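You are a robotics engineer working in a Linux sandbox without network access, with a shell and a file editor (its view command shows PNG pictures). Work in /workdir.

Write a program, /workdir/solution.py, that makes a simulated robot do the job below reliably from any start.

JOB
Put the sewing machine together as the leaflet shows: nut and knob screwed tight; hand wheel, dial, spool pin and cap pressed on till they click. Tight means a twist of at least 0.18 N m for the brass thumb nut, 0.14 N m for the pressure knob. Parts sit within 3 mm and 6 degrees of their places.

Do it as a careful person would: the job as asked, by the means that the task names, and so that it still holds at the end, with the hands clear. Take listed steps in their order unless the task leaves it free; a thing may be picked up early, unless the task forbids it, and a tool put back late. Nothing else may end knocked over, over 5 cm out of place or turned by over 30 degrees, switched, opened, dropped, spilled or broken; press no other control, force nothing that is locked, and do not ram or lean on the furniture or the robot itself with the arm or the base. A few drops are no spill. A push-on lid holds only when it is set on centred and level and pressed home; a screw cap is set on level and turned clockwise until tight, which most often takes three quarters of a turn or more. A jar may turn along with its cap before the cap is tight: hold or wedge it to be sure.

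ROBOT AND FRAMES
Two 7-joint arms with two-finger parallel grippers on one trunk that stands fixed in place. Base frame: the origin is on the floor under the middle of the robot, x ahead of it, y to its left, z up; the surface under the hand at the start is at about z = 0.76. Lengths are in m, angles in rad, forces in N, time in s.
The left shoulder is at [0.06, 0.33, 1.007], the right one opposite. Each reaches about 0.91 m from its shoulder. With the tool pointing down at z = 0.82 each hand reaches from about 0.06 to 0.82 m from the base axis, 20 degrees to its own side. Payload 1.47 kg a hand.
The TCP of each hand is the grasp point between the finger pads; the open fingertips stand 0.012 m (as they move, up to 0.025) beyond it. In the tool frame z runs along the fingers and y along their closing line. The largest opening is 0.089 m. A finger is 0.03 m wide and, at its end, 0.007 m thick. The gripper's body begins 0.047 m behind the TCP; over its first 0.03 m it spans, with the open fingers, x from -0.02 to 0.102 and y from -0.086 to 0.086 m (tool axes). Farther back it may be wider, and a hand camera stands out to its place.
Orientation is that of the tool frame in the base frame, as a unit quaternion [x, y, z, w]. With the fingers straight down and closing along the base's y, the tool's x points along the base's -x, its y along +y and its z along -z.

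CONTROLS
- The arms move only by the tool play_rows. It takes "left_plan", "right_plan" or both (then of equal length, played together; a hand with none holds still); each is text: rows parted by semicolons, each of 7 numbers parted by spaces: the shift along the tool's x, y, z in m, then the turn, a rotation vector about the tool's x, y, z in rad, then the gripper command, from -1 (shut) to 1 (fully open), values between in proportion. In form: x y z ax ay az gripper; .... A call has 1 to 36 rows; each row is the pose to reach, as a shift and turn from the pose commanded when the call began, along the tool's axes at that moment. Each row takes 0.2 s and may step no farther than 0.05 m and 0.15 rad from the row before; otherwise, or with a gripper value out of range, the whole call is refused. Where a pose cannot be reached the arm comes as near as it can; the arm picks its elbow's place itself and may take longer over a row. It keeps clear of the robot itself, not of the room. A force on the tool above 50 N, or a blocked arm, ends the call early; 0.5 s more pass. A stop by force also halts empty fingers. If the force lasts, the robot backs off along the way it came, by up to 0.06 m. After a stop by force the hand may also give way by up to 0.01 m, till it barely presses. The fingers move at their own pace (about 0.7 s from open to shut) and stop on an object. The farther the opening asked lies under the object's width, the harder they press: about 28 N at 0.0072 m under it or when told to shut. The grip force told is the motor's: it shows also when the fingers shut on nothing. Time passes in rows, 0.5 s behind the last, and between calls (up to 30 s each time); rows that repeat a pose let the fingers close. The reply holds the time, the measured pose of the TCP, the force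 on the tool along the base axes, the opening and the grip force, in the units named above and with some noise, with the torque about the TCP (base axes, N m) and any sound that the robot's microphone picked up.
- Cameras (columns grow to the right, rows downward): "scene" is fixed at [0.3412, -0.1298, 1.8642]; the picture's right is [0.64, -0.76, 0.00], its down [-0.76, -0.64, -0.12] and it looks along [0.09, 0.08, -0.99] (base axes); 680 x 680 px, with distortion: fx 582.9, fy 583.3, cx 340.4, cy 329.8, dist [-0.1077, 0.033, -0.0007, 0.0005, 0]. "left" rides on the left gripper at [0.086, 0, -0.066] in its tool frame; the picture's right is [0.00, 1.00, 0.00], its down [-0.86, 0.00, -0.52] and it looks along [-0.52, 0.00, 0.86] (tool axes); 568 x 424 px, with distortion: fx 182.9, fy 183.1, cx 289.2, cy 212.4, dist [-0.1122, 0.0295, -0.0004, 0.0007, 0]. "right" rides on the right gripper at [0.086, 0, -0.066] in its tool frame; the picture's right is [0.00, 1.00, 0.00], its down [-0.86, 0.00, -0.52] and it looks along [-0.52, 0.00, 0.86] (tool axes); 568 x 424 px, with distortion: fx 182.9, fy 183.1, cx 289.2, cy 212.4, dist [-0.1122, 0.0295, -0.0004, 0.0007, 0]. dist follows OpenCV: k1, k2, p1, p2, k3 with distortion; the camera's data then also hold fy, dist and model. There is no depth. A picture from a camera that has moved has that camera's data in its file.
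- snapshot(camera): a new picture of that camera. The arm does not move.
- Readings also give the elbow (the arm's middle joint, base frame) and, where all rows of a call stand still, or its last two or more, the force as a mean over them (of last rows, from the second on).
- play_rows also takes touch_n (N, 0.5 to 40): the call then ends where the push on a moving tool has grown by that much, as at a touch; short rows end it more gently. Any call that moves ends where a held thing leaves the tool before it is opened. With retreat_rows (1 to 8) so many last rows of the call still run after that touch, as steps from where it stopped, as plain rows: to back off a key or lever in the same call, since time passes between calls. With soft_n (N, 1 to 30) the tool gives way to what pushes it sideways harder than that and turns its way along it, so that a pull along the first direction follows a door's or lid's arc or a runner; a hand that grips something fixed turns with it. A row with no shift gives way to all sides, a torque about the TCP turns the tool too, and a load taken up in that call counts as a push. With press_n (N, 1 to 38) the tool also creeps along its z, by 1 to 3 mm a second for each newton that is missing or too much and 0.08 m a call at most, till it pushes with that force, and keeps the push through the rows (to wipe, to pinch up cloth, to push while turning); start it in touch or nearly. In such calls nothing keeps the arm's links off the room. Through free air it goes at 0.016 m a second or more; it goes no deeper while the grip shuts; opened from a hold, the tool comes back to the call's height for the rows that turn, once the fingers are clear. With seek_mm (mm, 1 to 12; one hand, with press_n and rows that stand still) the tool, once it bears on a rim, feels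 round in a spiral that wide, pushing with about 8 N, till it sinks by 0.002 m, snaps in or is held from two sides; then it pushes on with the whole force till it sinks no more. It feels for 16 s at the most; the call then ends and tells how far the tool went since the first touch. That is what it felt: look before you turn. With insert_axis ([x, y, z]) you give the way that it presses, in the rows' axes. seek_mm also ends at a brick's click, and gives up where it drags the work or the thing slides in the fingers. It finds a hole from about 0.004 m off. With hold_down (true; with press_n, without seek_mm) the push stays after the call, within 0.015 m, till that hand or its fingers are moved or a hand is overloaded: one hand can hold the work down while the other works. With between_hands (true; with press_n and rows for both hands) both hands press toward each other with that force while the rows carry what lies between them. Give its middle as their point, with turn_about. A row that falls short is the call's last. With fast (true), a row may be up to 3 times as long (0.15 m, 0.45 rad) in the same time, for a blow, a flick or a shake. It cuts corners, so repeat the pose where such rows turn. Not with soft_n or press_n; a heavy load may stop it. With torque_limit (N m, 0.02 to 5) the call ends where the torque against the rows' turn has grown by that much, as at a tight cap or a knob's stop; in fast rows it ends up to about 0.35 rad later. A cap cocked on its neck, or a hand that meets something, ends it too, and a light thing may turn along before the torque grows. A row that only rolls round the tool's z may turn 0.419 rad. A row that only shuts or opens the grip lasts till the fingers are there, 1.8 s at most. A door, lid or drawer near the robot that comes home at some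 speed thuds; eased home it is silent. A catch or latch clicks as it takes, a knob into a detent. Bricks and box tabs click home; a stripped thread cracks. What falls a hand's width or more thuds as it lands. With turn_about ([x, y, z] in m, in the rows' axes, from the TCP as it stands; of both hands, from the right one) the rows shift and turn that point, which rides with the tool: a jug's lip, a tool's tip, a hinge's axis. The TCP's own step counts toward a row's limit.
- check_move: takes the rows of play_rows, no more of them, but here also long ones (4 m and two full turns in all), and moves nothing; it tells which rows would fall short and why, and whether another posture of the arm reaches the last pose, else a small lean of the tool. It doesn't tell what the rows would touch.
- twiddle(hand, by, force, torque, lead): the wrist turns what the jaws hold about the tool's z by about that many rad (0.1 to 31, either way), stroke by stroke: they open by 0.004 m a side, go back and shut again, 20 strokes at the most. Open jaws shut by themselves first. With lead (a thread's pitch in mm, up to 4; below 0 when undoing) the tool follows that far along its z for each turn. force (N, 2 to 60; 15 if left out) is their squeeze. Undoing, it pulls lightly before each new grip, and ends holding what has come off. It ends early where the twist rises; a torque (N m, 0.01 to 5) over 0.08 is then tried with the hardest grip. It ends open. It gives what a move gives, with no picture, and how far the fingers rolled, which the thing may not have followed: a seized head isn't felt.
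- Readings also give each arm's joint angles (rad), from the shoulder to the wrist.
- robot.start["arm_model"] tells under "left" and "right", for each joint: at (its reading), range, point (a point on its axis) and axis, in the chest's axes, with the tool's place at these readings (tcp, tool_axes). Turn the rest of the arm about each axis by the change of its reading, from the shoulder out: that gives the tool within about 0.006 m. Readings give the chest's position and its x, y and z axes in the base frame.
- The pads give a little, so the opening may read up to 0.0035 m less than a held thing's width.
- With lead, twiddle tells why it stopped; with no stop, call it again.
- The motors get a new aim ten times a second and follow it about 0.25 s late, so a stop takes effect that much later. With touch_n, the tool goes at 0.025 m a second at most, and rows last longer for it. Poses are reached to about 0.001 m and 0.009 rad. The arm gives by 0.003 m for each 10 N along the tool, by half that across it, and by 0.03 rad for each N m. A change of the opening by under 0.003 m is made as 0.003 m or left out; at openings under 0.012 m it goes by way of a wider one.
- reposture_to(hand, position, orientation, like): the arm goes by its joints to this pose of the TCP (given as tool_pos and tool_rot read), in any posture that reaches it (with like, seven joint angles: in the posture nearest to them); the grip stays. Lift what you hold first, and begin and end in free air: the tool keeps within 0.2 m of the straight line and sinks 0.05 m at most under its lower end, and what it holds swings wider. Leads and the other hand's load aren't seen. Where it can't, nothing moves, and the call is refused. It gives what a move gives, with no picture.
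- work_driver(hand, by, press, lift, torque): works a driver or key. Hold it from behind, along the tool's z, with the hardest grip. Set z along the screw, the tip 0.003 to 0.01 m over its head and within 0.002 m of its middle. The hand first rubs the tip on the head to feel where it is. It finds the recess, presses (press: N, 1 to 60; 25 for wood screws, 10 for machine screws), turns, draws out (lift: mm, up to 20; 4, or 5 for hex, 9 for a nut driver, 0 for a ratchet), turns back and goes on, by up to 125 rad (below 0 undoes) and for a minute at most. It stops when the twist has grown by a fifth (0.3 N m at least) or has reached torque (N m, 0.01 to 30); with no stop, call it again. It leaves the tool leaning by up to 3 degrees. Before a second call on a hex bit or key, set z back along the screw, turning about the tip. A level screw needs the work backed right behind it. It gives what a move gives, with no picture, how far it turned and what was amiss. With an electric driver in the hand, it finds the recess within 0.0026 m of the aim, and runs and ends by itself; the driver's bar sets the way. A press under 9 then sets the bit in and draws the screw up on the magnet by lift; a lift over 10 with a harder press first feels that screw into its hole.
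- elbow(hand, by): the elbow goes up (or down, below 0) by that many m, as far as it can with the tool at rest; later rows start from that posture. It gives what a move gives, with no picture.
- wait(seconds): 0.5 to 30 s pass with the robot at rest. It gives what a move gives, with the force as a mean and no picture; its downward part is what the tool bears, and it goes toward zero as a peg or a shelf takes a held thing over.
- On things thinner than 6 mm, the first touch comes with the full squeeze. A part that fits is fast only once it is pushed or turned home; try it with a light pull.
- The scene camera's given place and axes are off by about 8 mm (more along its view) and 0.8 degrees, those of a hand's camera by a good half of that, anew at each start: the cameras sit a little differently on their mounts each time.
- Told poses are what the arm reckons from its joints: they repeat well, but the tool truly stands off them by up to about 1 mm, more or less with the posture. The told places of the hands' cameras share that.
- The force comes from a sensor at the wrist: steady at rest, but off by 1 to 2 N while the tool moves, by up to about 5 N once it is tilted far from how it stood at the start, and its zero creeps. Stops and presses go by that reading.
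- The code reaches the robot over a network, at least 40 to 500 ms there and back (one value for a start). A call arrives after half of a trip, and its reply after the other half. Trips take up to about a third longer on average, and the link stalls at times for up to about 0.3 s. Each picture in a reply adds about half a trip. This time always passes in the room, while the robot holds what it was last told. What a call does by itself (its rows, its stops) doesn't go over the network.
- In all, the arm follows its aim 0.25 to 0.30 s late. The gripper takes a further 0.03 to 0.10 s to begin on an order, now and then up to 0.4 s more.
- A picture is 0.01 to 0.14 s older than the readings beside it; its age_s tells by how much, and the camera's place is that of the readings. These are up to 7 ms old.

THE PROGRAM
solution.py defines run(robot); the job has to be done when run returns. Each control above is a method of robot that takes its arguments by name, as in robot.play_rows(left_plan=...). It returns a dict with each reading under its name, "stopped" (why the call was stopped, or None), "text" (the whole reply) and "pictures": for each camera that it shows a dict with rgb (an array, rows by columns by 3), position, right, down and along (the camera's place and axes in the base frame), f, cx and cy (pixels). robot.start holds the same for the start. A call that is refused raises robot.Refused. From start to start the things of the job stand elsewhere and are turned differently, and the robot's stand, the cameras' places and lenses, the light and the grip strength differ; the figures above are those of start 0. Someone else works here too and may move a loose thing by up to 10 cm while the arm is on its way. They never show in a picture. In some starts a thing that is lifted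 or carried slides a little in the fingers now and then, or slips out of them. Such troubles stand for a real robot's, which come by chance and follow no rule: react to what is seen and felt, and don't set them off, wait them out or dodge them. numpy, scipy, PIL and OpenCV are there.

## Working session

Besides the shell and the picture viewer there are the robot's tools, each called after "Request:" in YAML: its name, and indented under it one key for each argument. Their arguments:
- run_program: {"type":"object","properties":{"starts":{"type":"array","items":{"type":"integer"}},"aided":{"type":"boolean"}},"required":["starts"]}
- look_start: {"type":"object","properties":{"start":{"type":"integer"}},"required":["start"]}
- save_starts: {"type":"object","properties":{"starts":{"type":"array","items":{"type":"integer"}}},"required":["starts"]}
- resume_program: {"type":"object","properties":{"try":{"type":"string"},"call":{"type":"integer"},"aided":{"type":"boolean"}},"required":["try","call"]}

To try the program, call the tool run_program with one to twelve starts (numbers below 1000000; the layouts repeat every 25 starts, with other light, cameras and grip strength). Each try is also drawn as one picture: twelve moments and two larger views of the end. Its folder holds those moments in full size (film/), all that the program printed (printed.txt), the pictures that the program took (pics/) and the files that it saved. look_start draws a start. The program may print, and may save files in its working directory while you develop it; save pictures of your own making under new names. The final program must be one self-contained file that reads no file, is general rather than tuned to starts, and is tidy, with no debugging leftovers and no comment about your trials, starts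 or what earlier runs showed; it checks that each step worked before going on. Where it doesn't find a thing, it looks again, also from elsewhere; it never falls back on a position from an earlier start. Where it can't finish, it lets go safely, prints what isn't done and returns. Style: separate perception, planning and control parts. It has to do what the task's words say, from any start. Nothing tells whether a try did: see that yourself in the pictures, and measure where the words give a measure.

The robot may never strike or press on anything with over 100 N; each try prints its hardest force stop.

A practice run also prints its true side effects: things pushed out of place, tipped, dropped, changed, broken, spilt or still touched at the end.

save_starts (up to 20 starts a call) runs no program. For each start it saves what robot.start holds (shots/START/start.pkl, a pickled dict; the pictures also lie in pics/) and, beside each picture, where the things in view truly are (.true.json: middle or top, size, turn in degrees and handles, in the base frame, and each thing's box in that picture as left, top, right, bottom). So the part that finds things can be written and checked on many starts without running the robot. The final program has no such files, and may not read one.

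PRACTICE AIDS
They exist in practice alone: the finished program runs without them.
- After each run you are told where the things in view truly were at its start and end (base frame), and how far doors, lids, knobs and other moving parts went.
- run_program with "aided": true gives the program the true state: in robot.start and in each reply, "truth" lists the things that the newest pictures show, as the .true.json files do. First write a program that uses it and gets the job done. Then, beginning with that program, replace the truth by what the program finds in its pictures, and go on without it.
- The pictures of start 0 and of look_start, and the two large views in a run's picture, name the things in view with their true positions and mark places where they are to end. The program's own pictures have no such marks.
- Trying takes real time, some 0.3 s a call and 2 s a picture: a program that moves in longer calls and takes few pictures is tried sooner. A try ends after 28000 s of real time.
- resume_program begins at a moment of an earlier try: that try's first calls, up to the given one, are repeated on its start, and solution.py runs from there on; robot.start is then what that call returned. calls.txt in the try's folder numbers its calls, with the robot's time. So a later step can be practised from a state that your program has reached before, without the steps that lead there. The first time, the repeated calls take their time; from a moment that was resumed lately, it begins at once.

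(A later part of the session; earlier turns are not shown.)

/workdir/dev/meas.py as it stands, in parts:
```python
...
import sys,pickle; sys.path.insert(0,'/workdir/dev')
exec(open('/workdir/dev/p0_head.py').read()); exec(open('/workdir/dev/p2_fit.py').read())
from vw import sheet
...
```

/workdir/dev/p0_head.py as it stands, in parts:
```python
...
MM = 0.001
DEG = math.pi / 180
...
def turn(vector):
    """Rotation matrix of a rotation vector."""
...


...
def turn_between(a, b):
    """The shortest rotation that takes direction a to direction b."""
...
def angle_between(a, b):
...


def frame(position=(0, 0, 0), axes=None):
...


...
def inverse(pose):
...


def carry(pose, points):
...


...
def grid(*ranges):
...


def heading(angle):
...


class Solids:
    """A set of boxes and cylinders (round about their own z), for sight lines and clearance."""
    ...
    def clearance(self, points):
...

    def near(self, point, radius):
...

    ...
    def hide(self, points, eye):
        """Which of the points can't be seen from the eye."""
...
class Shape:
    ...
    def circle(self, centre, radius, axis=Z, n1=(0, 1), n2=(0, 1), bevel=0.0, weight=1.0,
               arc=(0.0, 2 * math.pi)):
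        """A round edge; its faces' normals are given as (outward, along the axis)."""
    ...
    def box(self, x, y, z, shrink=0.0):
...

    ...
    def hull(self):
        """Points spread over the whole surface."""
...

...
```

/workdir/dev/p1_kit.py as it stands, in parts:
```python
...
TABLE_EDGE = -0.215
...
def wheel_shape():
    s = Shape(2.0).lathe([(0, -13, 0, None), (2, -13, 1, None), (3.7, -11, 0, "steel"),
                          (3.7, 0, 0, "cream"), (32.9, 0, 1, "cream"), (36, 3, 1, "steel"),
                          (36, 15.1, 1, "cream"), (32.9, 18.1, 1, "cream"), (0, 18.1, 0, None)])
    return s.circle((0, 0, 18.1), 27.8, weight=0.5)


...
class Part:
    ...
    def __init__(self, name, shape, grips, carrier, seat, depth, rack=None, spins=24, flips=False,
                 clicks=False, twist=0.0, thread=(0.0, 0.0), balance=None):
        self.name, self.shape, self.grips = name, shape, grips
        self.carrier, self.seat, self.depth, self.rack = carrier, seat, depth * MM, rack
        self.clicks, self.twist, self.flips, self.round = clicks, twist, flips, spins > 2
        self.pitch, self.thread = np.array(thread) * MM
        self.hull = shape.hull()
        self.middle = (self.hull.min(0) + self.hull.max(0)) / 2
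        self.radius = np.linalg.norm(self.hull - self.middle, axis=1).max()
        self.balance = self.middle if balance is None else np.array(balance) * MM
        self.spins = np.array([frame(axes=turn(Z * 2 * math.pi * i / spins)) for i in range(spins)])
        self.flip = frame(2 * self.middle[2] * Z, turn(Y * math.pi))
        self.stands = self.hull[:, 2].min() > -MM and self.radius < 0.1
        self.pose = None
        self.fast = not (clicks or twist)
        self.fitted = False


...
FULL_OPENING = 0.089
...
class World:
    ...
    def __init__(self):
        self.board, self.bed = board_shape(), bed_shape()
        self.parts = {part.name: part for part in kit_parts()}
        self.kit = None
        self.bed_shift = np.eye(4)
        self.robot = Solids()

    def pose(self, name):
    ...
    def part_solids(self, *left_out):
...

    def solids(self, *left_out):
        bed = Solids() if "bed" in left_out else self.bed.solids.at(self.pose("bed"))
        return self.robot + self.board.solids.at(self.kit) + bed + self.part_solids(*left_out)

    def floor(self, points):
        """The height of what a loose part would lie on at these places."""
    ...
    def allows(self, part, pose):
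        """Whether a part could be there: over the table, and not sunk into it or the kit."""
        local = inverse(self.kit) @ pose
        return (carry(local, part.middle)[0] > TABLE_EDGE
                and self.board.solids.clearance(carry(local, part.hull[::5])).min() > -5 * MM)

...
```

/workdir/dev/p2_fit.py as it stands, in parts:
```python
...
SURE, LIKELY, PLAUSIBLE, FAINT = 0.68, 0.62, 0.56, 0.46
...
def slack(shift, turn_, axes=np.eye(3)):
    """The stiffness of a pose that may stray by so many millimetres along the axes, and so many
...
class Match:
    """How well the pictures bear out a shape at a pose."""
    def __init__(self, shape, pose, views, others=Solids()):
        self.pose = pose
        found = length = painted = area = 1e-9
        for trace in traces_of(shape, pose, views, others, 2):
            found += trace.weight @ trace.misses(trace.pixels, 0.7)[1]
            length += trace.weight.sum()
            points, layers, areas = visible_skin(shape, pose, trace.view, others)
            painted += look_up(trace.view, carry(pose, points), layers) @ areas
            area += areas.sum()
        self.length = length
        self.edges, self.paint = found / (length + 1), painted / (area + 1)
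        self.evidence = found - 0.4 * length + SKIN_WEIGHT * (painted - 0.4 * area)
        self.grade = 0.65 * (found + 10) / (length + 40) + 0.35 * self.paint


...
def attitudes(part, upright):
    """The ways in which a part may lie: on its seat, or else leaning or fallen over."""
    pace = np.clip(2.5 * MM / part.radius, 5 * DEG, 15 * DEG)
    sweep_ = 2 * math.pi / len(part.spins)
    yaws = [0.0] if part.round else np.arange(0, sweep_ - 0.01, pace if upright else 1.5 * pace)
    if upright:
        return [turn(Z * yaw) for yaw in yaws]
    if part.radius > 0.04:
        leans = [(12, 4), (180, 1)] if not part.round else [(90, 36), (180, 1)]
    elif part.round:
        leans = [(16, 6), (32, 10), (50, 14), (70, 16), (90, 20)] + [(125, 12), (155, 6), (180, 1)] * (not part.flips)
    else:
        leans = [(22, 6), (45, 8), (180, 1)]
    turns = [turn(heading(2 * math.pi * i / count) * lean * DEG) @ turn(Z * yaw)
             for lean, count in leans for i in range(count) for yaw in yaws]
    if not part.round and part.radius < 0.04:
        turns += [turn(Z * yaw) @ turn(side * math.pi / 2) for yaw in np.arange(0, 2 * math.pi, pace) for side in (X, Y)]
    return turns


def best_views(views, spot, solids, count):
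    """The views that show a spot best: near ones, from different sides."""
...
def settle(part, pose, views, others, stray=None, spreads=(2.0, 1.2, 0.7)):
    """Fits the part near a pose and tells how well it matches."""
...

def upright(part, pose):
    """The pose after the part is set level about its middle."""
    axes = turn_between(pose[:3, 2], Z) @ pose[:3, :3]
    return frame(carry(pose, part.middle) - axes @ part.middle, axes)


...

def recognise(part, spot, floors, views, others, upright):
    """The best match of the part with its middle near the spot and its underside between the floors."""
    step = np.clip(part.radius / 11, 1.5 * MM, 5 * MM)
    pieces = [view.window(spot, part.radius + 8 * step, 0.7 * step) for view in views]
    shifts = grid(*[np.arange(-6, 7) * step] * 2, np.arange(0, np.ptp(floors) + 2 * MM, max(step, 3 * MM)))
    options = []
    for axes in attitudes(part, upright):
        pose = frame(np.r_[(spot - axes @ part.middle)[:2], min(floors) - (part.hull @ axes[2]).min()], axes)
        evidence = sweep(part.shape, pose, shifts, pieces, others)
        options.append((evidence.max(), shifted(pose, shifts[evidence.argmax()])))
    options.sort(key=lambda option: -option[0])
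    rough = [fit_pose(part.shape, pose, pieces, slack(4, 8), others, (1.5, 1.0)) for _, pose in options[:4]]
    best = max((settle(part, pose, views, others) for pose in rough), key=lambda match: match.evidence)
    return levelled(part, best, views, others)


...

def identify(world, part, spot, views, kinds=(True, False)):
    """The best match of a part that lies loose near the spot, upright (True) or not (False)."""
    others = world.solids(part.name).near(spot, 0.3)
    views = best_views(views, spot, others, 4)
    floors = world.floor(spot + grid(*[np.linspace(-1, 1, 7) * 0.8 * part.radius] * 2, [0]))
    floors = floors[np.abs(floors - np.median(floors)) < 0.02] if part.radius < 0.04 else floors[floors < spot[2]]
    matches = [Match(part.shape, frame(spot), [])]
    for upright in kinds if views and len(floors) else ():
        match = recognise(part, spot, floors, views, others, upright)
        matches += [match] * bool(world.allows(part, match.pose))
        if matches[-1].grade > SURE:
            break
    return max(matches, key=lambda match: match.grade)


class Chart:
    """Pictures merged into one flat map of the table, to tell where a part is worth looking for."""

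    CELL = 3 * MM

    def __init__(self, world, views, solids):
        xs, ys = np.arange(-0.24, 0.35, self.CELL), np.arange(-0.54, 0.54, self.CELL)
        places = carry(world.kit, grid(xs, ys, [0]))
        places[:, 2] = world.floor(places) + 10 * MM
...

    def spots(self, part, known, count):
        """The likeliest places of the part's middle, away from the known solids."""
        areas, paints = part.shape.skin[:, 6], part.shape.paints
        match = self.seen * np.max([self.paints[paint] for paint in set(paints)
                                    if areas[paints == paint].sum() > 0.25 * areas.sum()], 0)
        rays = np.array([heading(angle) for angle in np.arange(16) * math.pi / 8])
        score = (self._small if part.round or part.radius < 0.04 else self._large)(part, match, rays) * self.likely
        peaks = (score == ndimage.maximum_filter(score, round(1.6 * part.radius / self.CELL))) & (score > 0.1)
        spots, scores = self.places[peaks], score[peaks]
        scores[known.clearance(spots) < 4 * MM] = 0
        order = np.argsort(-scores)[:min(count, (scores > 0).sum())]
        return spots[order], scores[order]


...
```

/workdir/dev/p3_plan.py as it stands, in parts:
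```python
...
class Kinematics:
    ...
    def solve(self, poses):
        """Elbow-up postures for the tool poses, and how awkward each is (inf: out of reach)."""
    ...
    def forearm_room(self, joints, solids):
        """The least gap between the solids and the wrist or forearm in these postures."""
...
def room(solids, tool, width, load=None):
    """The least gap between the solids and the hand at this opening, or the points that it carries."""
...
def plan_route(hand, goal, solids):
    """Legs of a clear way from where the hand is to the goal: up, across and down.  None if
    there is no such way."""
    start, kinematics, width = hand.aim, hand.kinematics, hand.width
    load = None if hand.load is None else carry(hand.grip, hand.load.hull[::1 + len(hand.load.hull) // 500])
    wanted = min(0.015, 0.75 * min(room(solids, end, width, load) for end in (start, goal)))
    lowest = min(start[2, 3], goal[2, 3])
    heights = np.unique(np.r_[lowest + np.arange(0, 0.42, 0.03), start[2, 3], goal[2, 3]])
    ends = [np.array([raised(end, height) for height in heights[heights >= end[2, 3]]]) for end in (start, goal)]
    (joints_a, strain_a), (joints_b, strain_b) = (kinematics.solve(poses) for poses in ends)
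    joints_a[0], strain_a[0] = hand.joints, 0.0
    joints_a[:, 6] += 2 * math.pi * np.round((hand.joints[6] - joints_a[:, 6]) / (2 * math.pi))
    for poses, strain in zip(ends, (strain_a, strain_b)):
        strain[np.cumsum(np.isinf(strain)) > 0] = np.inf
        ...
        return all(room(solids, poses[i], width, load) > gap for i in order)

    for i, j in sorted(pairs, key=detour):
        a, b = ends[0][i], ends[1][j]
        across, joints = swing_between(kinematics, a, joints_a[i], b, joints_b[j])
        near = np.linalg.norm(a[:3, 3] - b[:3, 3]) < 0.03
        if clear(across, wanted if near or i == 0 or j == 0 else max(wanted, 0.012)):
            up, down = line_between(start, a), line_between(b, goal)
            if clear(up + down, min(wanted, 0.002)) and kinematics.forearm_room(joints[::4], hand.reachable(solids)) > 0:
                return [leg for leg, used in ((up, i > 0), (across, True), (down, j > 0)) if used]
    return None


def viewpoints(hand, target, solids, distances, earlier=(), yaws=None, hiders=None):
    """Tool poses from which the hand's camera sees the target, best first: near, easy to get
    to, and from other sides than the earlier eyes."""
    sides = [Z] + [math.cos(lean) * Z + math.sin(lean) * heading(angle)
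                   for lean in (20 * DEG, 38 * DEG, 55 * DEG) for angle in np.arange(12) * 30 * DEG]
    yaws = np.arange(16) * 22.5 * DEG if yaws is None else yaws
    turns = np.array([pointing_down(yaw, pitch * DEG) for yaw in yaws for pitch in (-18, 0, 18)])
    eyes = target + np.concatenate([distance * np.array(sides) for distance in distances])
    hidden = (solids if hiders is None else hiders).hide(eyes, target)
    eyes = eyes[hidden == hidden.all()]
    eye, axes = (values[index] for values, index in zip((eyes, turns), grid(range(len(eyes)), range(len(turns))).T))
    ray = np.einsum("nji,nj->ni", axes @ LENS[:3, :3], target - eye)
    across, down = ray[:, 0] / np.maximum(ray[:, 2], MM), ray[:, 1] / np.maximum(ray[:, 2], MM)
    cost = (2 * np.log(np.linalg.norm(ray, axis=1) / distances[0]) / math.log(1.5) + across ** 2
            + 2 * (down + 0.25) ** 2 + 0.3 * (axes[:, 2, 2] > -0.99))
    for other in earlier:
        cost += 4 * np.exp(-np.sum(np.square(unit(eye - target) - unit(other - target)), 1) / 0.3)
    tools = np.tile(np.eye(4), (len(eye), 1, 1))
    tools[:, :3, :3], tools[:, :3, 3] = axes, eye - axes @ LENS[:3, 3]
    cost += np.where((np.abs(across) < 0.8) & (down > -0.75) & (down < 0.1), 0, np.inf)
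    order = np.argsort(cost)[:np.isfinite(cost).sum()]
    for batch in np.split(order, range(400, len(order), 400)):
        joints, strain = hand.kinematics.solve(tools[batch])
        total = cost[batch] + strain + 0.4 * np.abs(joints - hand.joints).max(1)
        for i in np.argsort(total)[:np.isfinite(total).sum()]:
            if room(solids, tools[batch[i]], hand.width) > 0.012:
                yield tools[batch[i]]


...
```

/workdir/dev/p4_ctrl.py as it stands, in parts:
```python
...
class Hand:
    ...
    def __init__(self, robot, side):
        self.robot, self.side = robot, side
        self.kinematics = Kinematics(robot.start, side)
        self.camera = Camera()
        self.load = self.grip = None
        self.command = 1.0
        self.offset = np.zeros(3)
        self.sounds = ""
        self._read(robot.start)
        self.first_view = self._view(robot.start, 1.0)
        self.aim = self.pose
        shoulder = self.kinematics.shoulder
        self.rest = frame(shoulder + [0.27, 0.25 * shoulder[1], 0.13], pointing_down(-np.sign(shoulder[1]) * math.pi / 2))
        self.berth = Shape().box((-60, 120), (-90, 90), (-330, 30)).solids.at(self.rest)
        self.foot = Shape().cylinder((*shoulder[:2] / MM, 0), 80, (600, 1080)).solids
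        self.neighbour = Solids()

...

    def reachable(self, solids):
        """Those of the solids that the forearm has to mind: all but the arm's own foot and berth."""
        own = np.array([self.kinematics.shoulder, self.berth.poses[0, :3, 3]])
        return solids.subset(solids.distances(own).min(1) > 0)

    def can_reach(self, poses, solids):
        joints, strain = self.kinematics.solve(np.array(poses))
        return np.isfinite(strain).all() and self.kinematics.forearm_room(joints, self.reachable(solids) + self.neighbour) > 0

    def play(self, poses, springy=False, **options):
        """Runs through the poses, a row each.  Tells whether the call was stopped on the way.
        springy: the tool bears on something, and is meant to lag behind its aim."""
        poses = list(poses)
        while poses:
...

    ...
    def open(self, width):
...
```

View /tmp/a.png

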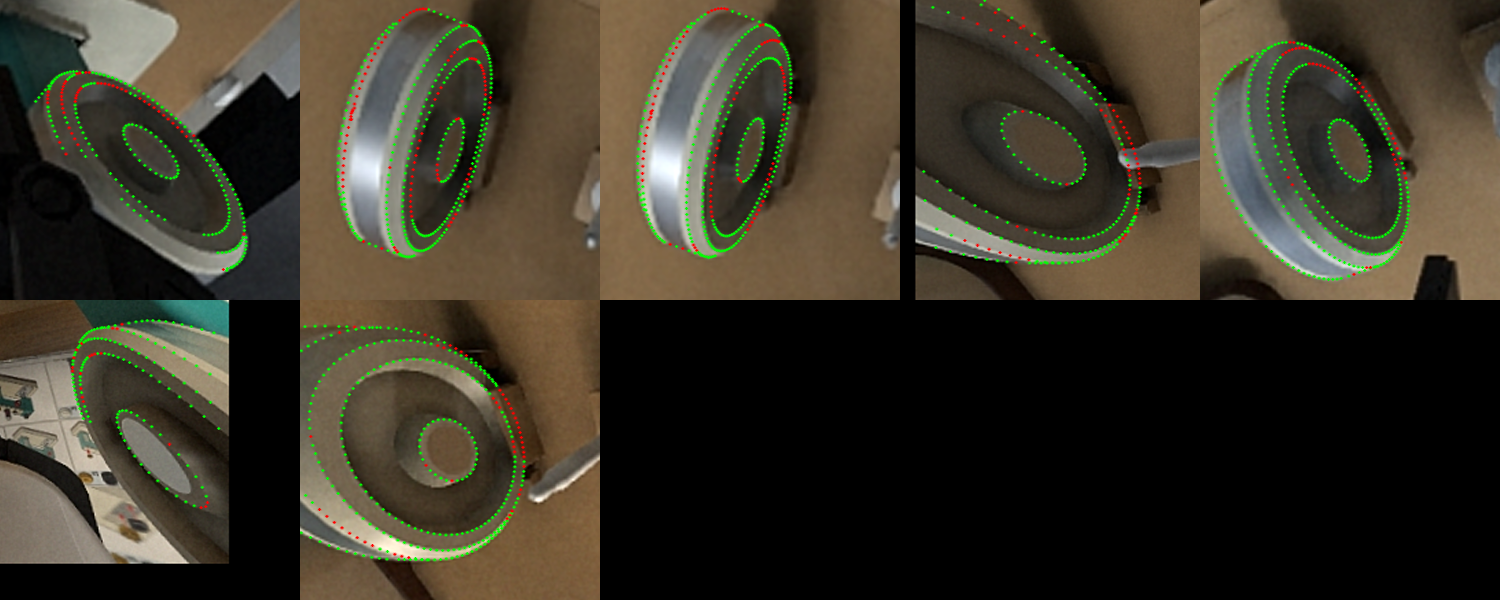

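```bash
cd /workdir/dev; mkdir -p bak19; cp p*.py q_dev.py bak19/; cat > /tmp/ed.py <<'EOF'
def sub(f,*pairs):
    s=open('/workdir/dev/'+f).read()
    for a,b in zip(pairs[::2],pairs[1::2]):
        assert s.count(a)==1,(f,s.count(a),a)
        s=s.replace(a,b)
    open('/workdir/dev/'+f,'w').write(s)
def swap(f,start,end,new):
    s=open('/workdir/dev/'+f).read()
    assert s.count(start)==1,(f,s.count(start),start)
    i=s.index(start); j=s.index(end,i+1) if end else len(s)
    open('/workdir/dev/'+f,'w').write(s[:i]+new+s[j:])
EOF
cat > /tmp/e1.py <<'EOF'
exec(open('/tmp/ed.py').read())
sub('p1_kit.py',
"return s.circle((0, 0, 18.1), 27.8, weight=0.5)","return s.circle((0, 0, 18.1), 27.9).circle((0, 0, 18.1), 10)",
"""        self.flip = frame(2 * self.middle[2] * Z, turn(Y * math.pi))
""","""        girth = np.linalg.norm(self.hull[:, :2], axis=1)
        body = self.hull[girth > 0.7 * girth.max(), 2]
        self.flip = frame((body.min() + body.max()) * Z, turn(Y * math.pi))
        self.small = self.radius < 0.04
""",
"""        self.fitted = False
""","""        self.handled = self.fitted = False
""",
"""        self.robot = Solids()
""","",
"return self.robot + self.board","return self.board",
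'''        """Whether a part could be there: over the table, and not sunk into it or the kit."""
        local = inverse(self.kit) @ pose
        return (carry(local, part.middle)[0] > TABLE_EDGE
''','''        """Whether a part could be there: over the table, not sunk into it or the kit, and on
        the bed only if the robot has had it."""
        local = inverse(self.kit) @ pose
        on_bed = self.floor(carry(pose, part.middle[None]))[0] > self.kit[2, 3] + 0.015
        return (carry(local, part.middle)[0] > TABLE_EDGE and not (on_bed and part.small and not part.handled)
''')
sub('p2_fit.py',
"0.35 * self.paint\n","0.35 * min(self.paint, self.edges + 0.32)\n",
"if part.radius > 0.04:\n        leans","if not part.small:\n        leans",
"if not part.round and part.radius < 0.04:","if not part.round and part.small:",
"(self._small if part.round or part.radius < 0.04 else","(self._small if part.round or part.small else",
)
swap('p2_fit.py','def upright(part, pose):','def recognise(','''def squared(part, pose):
    """The pose after the part is turned about its middle till its axis is plumb or level."""
    axis = pose[:3, 2]
    axes = turn_between(axis, axis * ((0, 0, 1) if abs(axis[2]) > 0.7 else (1, 1, 0))) @ pose[:3, :3]
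    return frame(carry(pose, part.middle) - axes @ part.middle, axes)


def levelled(part, match, views, others):
    """A part that seems to stand or lie nearly square is taken as square, if that fits about as well."""
    pose = squared(part, match.pose)
    if angle_between(pose[:3, 2], match.pose[:3, 2]) > 9 * DEG or part.radius > 0.07:
        return match
    level = settle(part, pose, views, others, slack(3, (0.02, 0.02, 5)), (1.2, 0.7))
    return level if level.evidence > match.evidence - 0.05 * match.length else match


def right_way_up(part, match, views, others):
    """The match, or that of the part turned over, if that fits clearly better."""
    if part.flips or not part.small:
        return match
    over = levelled(part, settle(part, match.pose @ part.flip, views, others), views, others)
    return over if over.evidence > match.evidence + 0.03 * match.pose[2, 2] * match.length else match


def revised(part, pose, match, views, others):
    """The match's pose in place of the pose believed so far, if the pictures call for that.  One
    picture tells little of a small part's depth and tilt."""
    gain = match.evidence - Match(part.shape, pose, views, others).evidence
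    return match.pose if match.grade > FAINT and (part.radius > 0.035 or gain > 0.12 * match.length) else pose


''')
swap('p2_fit.py','def identify(','class Chart','''def identify(world, part, spot, views, upright):
    """The best match of a part that lies loose near the spot, upright or not."""
    others = world.solids(part.name).near(spot, 0.3)
    views = best_views(views, spot, others, 4)
    floors = world.floor(spot + grid(*[np.linspace(-1, 1, 7) * 0.8 * part.radius] * 2, [0]))
    floors = floors[np.abs(floors - np.median(floors)) < 0.02] if part.small else floors[floors < spot[2]]
    match = recognise(part, spot, floors, views, others, upright) if views and len(floors) else None
    return match if match and world.allows(part, match.pose) else Match(part.shape, frame(spot), [])


''')
swap('p2_fit.py','    def spots(self, part, known, count):',None,'''    def spots(self, part, known):
        """Likely places of the part's middle, away from the known solids, each with a score."""
        areas, paints = part.shape.skin[:, 6], part.shape.paints
        match = self.seen * np.max([self.paints[paint] for paint in set(paints)
                                    if areas[paints == paint].sum() > 0.25 * areas.sum()], 0)
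        rays = np.array([heading(angle) for angle in np.arange(16) * math.pi / 8])
        score = (self._small if part.round or part.small else self._large)(part, match, rays) * self.likely
        peaks = (score == ndimage.maximum_filter(score, round(1.6 * part.radius / self.CELL))) & (score > 0.1)
        rows = np.c_[self.places[peaks], score[peaks]]
        return rows[known.clearance(rows[:, :3]) > 4 * MM]


class Search:
    """A set of pictures in which parts are looked for.  Glare can hide a part in one picture, so
    halves of the set are charted as well as the whole."""

    def __init__(self, world, views):
        self.world, self.views = world, views
        solids = world.solids(*[part.name for part in world.parts.values() if not part.fitted and part.radius < 0.1])
        self.charts = [Chart(world, some, solids) for some in (views, views[::2], views[1::2]) if some]

    def spots(self, part, count):
        known = self.world.part_solids(part.name)
        rows = np.concatenate([chart.spots(part, known) - [0, 0, 0, 0.1 * (chart is not self.charts[0])]
                               for chart in self.charts])
        chosen = []
        for row in rows[np.argsort(-rows[:, 3])]:
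            if all(np.linalg.norm(row[:2] - other[:2]) > 0.5 * part.radius for other in chosen):
                chosen.append(row)
            if len(chosen) == count:
                break
        return [(row[:3], row[3]) for row in chosen]

    def matches(self, part, count, fallen):
        """Matches of the part, best first: standing at so many spots, then fallen over at so
        many of those that promised most."""
        matches, promising = [], []
        for spot, score in self.spots(part, count):
            matches.append(identify(self.world, part, spot, self.views, True))
            promising.append((matches[-1].grade + 0.5 * score, spot))
            if matches[-1].grade > (SURE if fallen else LIKELY):
                return matches[-1:]
        for _, spot in sorted(promising, key=lambda pair: -pair[0])[:fallen]:
            matches.append(identify(self.world, part, spot, self.views, False))
            if matches[-1].grade > LIKELY:
                break
        distinct = []
        for match in sorted(matches, key=lambda match: -match.grade):
            middle = carry(match.pose, part.middle)
            if all(np.linalg.norm(middle - carry(other.pose, part.middle)) > part.radius for other in distinct):
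                distinct.append(match)
        return distinct
''')
sub('p3_plan.py',
"""    start, kinematics, width = hand.aim, hand.kinematics, hand.width
""","""    start, kinematics, width = hand.aim, hand.kinematics, hand.width
    beside_arm, solids = solids + hand.neighbour, solids + hand.neighbour + hand.foot
""",
"kinematics.forearm_room(joints[::4], hand.reachable(solids)) > 0","kinematics.forearm_room(joints[::4], beside_arm) > 0",
"""    hidden = (solids if hiders is None else hiders).hide(eyes, target)
""","""    hidden = (solids if hiders is None else hiders).hide(eyes, target)
    solids = solids + hand.neighbour + hand.foot
""")
swap('p4_ctrl.py','    def reachable(','    def play(','''    def can_reach(self, poses, solids):
        joints, strain = self.kinematics.solve(np.array(poses))
        return (np.isfinite(strain).all() and self.kinematics.forearm_room(joints, solids + self.neighbour) > 0
                and all(room(self.neighbour + self.foot, pose, FULL_OPENING) > 0.015 for pose in poses))

''')
sub('p4_ctrl.py',"box((-60, 120), (-90, 90), (-330, 30))","box((-90, 140), (-115, 115), (-350, 60))")
EOF
python /tmp/e1.py; grep -n "upright(" p*.py; grep -a -B3 -A3 "did not get" ../runs/019_start29/printed.txt | head -30 | cut -c1-200; grep -a "short\|kept clear\|stopped" ../runs/019_start29/trace.txt | cut -c1-260 | sort | uniq -c | sort -rn | head -8
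```

```text
p5_job.py:371:            part.pose = upright(part, part.pose)
[117 t307 c62] misplacement lower bobbin [-151.24  245.02  -24.56] 36.69
[117 t307 c65] plan right True False 6.32 [  3.99   0.   -21.09] [  -0. -180.   -0.]
[121 t327 c66] short landing [ 19.1 -13.9  13.    0.1   0.1  -2.6] [ 0.1 -0.1  0.2]
[122 t328 c66] TROUBLE lower bobbin the right hand did not get where it was sent
[131 t352 c67] examine lower bobbin 3 0.85 0.83 0.97 412.77 at [327.  281.3 771.2] tilt 37.2 ERR [-1.   0.3  0.2] true tilt 37
[131 t352 c67] misplacement lower bobbin [-151.31  245.28  -24.68] 37.18
[131 t352 c68] plan right True False 6.36 [ 3.99  0.   33.09] [0. 0. 0.]
[138 t379 c69] TROUBLE lower bobbin the right hand did not get where it was sent
[149 t408 c70] examine lower bobbin 3 0.86 0.85 0.97 408.78 at [327.2 281.2 771.5] tilt 37.0 ERR [-0.8  0.2  0.5] true tilt 37
[149 t408 c70] misplacement lower bobbin [-151.16  245.24  -24.45] 37.01
[149 t408 c72] plan right True False 6.93 [ -8.01   0.   -21.09] [  -0. -180.   -0.]
[156 t436 c72] TROUBLE lower bobbin the right hand did not get where it was sent
[160 t448 c72] TROUBLE lower bobbin the right hand did not get where it was sent
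[170 t473 c74] examine lower bobbin 3 0.84 0.85 0.95 369.22 at [327.1 281.1 771.6] tilt 37.0 ERR [-0.9  0.1  0.6] true tilt 37
[170 t473 c74] misplacement lower bobbin [-151.19  245.09  -24.34] 36.99
[170 t473 c76] plan right True False 6.9 [-8.01  0.   33.09] [0. 0. 0.]
[173 t486 c76] TROUBLE lower bobbin the right hand did not get where it was sent
[183 t512 c78] examine lower bobbin 3 0.86 0.87 0.95 368.69 at [327.1 281.1 771.3] tilt 36.8 ERR [-0.9  0.1  0.3] true tilt 37
[183 t512 c78] misplacement lower bobbin [-151.22  245.12  -24.56] 36.8
[183 t512 c80] plan right True False 6.94 [ -8.01   0.   -21.09] [  -0. -180.   -0.]
[188 t530 c80] TROUBLE lower bobbin the right hand did not get where it was sent
[200 t561 c82] examine lower bobbin 3 0.85 0.84 0.95 368.07 at [327.3 281.  771.5] tilt 36.9 ERR [-0.7 -0.   0.5] true tilt 37
[200 t561 c82] misplacement lower bobbin [-151.06  244.98  -24.4 ] 36.94
[200 t561 c83] plan right True False 7.0 [-8.01  0.   33.09] [0. 0. 0.]
[203 t574 c84] TROUBLE lower bobbin the right hand did not get where it was sent
[212 t598 c85] examine lower bobbin 3 0.84 0.82 0.96 412.82 at [327.2 281.2 771.7] tilt 36.8 ERR [-0.8  0.2  0.7] true tilt 37
[212 t598 c85] misplacement lower bobbin [-151.17  245.26  -24.2 ] 36.82
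[212 t598 c88] plan right True False 8.68 [11.99  0.   33.89] [0. 0. 0.]
      1 stopped in row 9 (left hand): the force on the tool changed by as much as was asked; the commanded pose now lies on the row's line, as far along as the tool got
      1 stopped in row 7 (left hand): the force on the tool changed by as much as was asked; the commanded pose now lies on the row's line, as far along as the tool got
      1 stopped in row 11 (right hand): the force on the tool changed by as much as was asked; the commanded pose now lies on the row's line, as far along as the tool got
      1 stopped in row 10 (left hand): the force on the tool changed by as much as was asked; the commanded pose now lies on the row's line, as far along as the tool got
      1 right hand out of reach, approached as far as the arm can: row 8 (row 8: the arm would meet the other arm; short by 0.016 m and 0.07 rad)
      1 right hand out of reach, approached as far as the arm can: row 3 (row 3: the arm would meet the other arm; short by 0.016 m and 0.052 rad)
      1 right hand out of reach, approached as far as the arm can: row 24 (row 24: the arm would meet the other arm; short by 0.025 m and 0.035 rad)
      1 right hand out of reach, approached as far as the arm can: row 23 (row 23: the arm would meet the other arm; short by 0.006 m and 0.0 rad)
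```

```bash
cd /workdir; for f in runs/01[2-9]_start*/trace.txt; do grep -a -n -i "slip\|left the\|leaves" $f | cut -c1-230 | sed "s|^|$(basename $(dirname $f)) |"; done | head -20; grep -a -B6 -A8 "slipped" runs/019_start{50,69,29}/printed.txt | grep -av "refresh\|misplac" | cut -c1-200 | sed 's/^runs.019_//; s/.printed.txt//'
```

```text
012_start3 275:stopped in row 5 (left hand): the held thing left the tool; the commanded pose is now the measured one
016_start29 360:stopped in row 20 (left hand): the held thing left the tool; the commanded pose is now the measured one
019_start50 3301:stopped in row 6 (right hand): the held thing left the tool; the commanded pose is now the measured one
019_start69 5063:stopped in row 24 (left hand): the held thing left the tool; the commanded pose is now the measured one
start50-[207 t486 c243] examine top cover 2 0.85 0.79 0.99 1315.37 at [278.9 -50.6 781.8] tilt 19.6 ERR [-0.1  0.4  0.8] true tilt 19
start50-[207 t486 c244] plan right True False 1.5 [ 0.   60.   29.15] [ 0.  0. 90.]
start50-[210 t493 c244] hover 0.91 510.79 [ 0.2  0.2  0.  -0.   0.  -0. ] at [279.  -50.4 781.9] tilt 19.5 ERR [0.  0.6 0.9] true tilt 19
start50-[214 t499 c244] shut 38.1 38.2 [-0.06 -0.54  0.22] [ 0.2  0.4  0.3  0.2 -0.1 -0.1] 23.2
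start50-[215 t499 c244] gripped 0.89 458.74 [ 0.1 -0.3  0.  -0.   0.4  0.1] at [279.5 -50.7 782.1] tilt 19.1 ERR [-0.5  0.3  1.1] true tilt 19
start50:[216 t500 c244] TROUBLE top cover it slipped out of the fingers
start50-[222 t509 c245] examine top cover 2 0.87 0.83 0.99 1282.94 at [279.6 -50.5 782.3] tilt 19.8 ERR [-0.4  0.5  0.3] true tilt 19
start50-[222 t509 c245] plan right True False 1.49 [ 0.   60.   29.15] [ 0.  0. 90.]
start50-[225 t515 c246] hover 0.91 510.71 [ 0.2  0.  -0.   0.   0.   0. ] at [279.8 -50.6 782.2] tilt 19.8 ERR [-0.2  0.4  0.2] true tilt 19
start50-[229 t522 c246] shut 38.1 38.2 [-0.39 -0.23  0.65] [-0.1  0.5  0.3 -0.1 -0.  -0.3] 22.8
start50-[230 t522 c246] gripped 0.89 456.45 [ 0.  -0.2  0.  -0.2 -0.   0.2] at [280.  -50.7 782.4] tilt 19.8 ERR [0.  0.3 0.4] true tilt 20
start50-[232 t524 c246] load 38.1 0.87 465.11 [-0. -0.  0.  0. -0. -0.] at [280.4 -50.8 816.7] tilt 19.8 ERR [-0.6  0.2  0.7] true tilt 20
start50-[235 t536 c247] load 38.1 0.82 464.7 [-0.2  0.2  0.6 -0.   1.1  0.1] at [465.2 -73.9 971.8] tilt 2.0 ERR [-0.8  0.1  0.8] true tilt 2
--
start69-[324 t1085 c554] plan left False False 6.93 [18.34  0.   18.63] [ 0.  82.5  0. ]
start69-[327 t1090 c555] hover 0.7 166.13 [-0.2 -0.3  0.  -0.   0.  -0. ] at [727.  251.6 771.7] tilt 88.5 ERR [ 1.  -0.4 -0.3] true tilt 90
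start69-[331 t1097 c555] shut 24.8 25.0 [-0.77  0.64 -0.81] [ 0.1 -0.3 -0.3  0.1  0.2 -0.2] 28.3
start69-[332 t1097 c555] gripped 0.59 174.81 [-0.2  0.2  0.   0.  -0.  -0.2] at [727.  251.7 771.7] tilt 88.5 ERR [ 0.  -1.3 -0.3] true tilt 90
start69-[334 t1100 c555] load 24.8 0.62 176.29 [-0.1  0.  -0.1  0.  -0.5  0.2] at [727.1 252.5 807.1] tilt 88.9 ERR [ 0.1 -0.5  0.1] true tilt 90
start69:[335 t1108 c556] TROUBLE pressure knob it slipped out of the fingers
start69-[344 t1130 c558] examine pressure knob 3 0.74 0.71 0.85 586.54 at [648.1 236.  776.5] tilt 0.0 ERR [ 1.1  0.  -0.5] true tilt 0
start69-[344 t1130 c560] plan left False False 2.04 [-7.02  0.   30.72] [ 0.  -7.5  0. ]
start69-[348 t1144 c561] hover 0.66 160.16 [-0.2 -0.2  0.  -0.  -0.   0. ] at [647.9 235.8 776.5] tilt 0.0 ERR [ 0.9 -0.2 -0.5] true tilt 0
start69-[352 t1151 c561] shut 24.8 25.0 [-0.69  0.75 -0.5 ] [-0.6  0.  -0.1  0.1 -0.1  0. ] 27.7
start69-[353 t1151 c561] gripped 0.6 154.54 [ 0.3 -0.3  0.  -0.2  0.3 -0. ] at [647.6 235.5 776.5] tilt 0.3 ERR [ 0.6 -0.5 -1.5] true tilt 1
start69-[355 t1154 c561] load 24.8 0.6 159.21 [-0.2  0.   0.1  0.1 -0.1 -0. ] at [647.7 235.2 811.4] tilt 0.5 ERR [ 0.7 -0.8 -1.6] true tilt 1
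start69-[358 t1165 c563] load 24.8 0.64 158.98 [-0.2 -0.   0.2 -0.1 -0.1  0. ] at [505.6 120.2 800.9] tilt 0.1 ERR [-0.4  1.2 -2.1] true tilt 0
```

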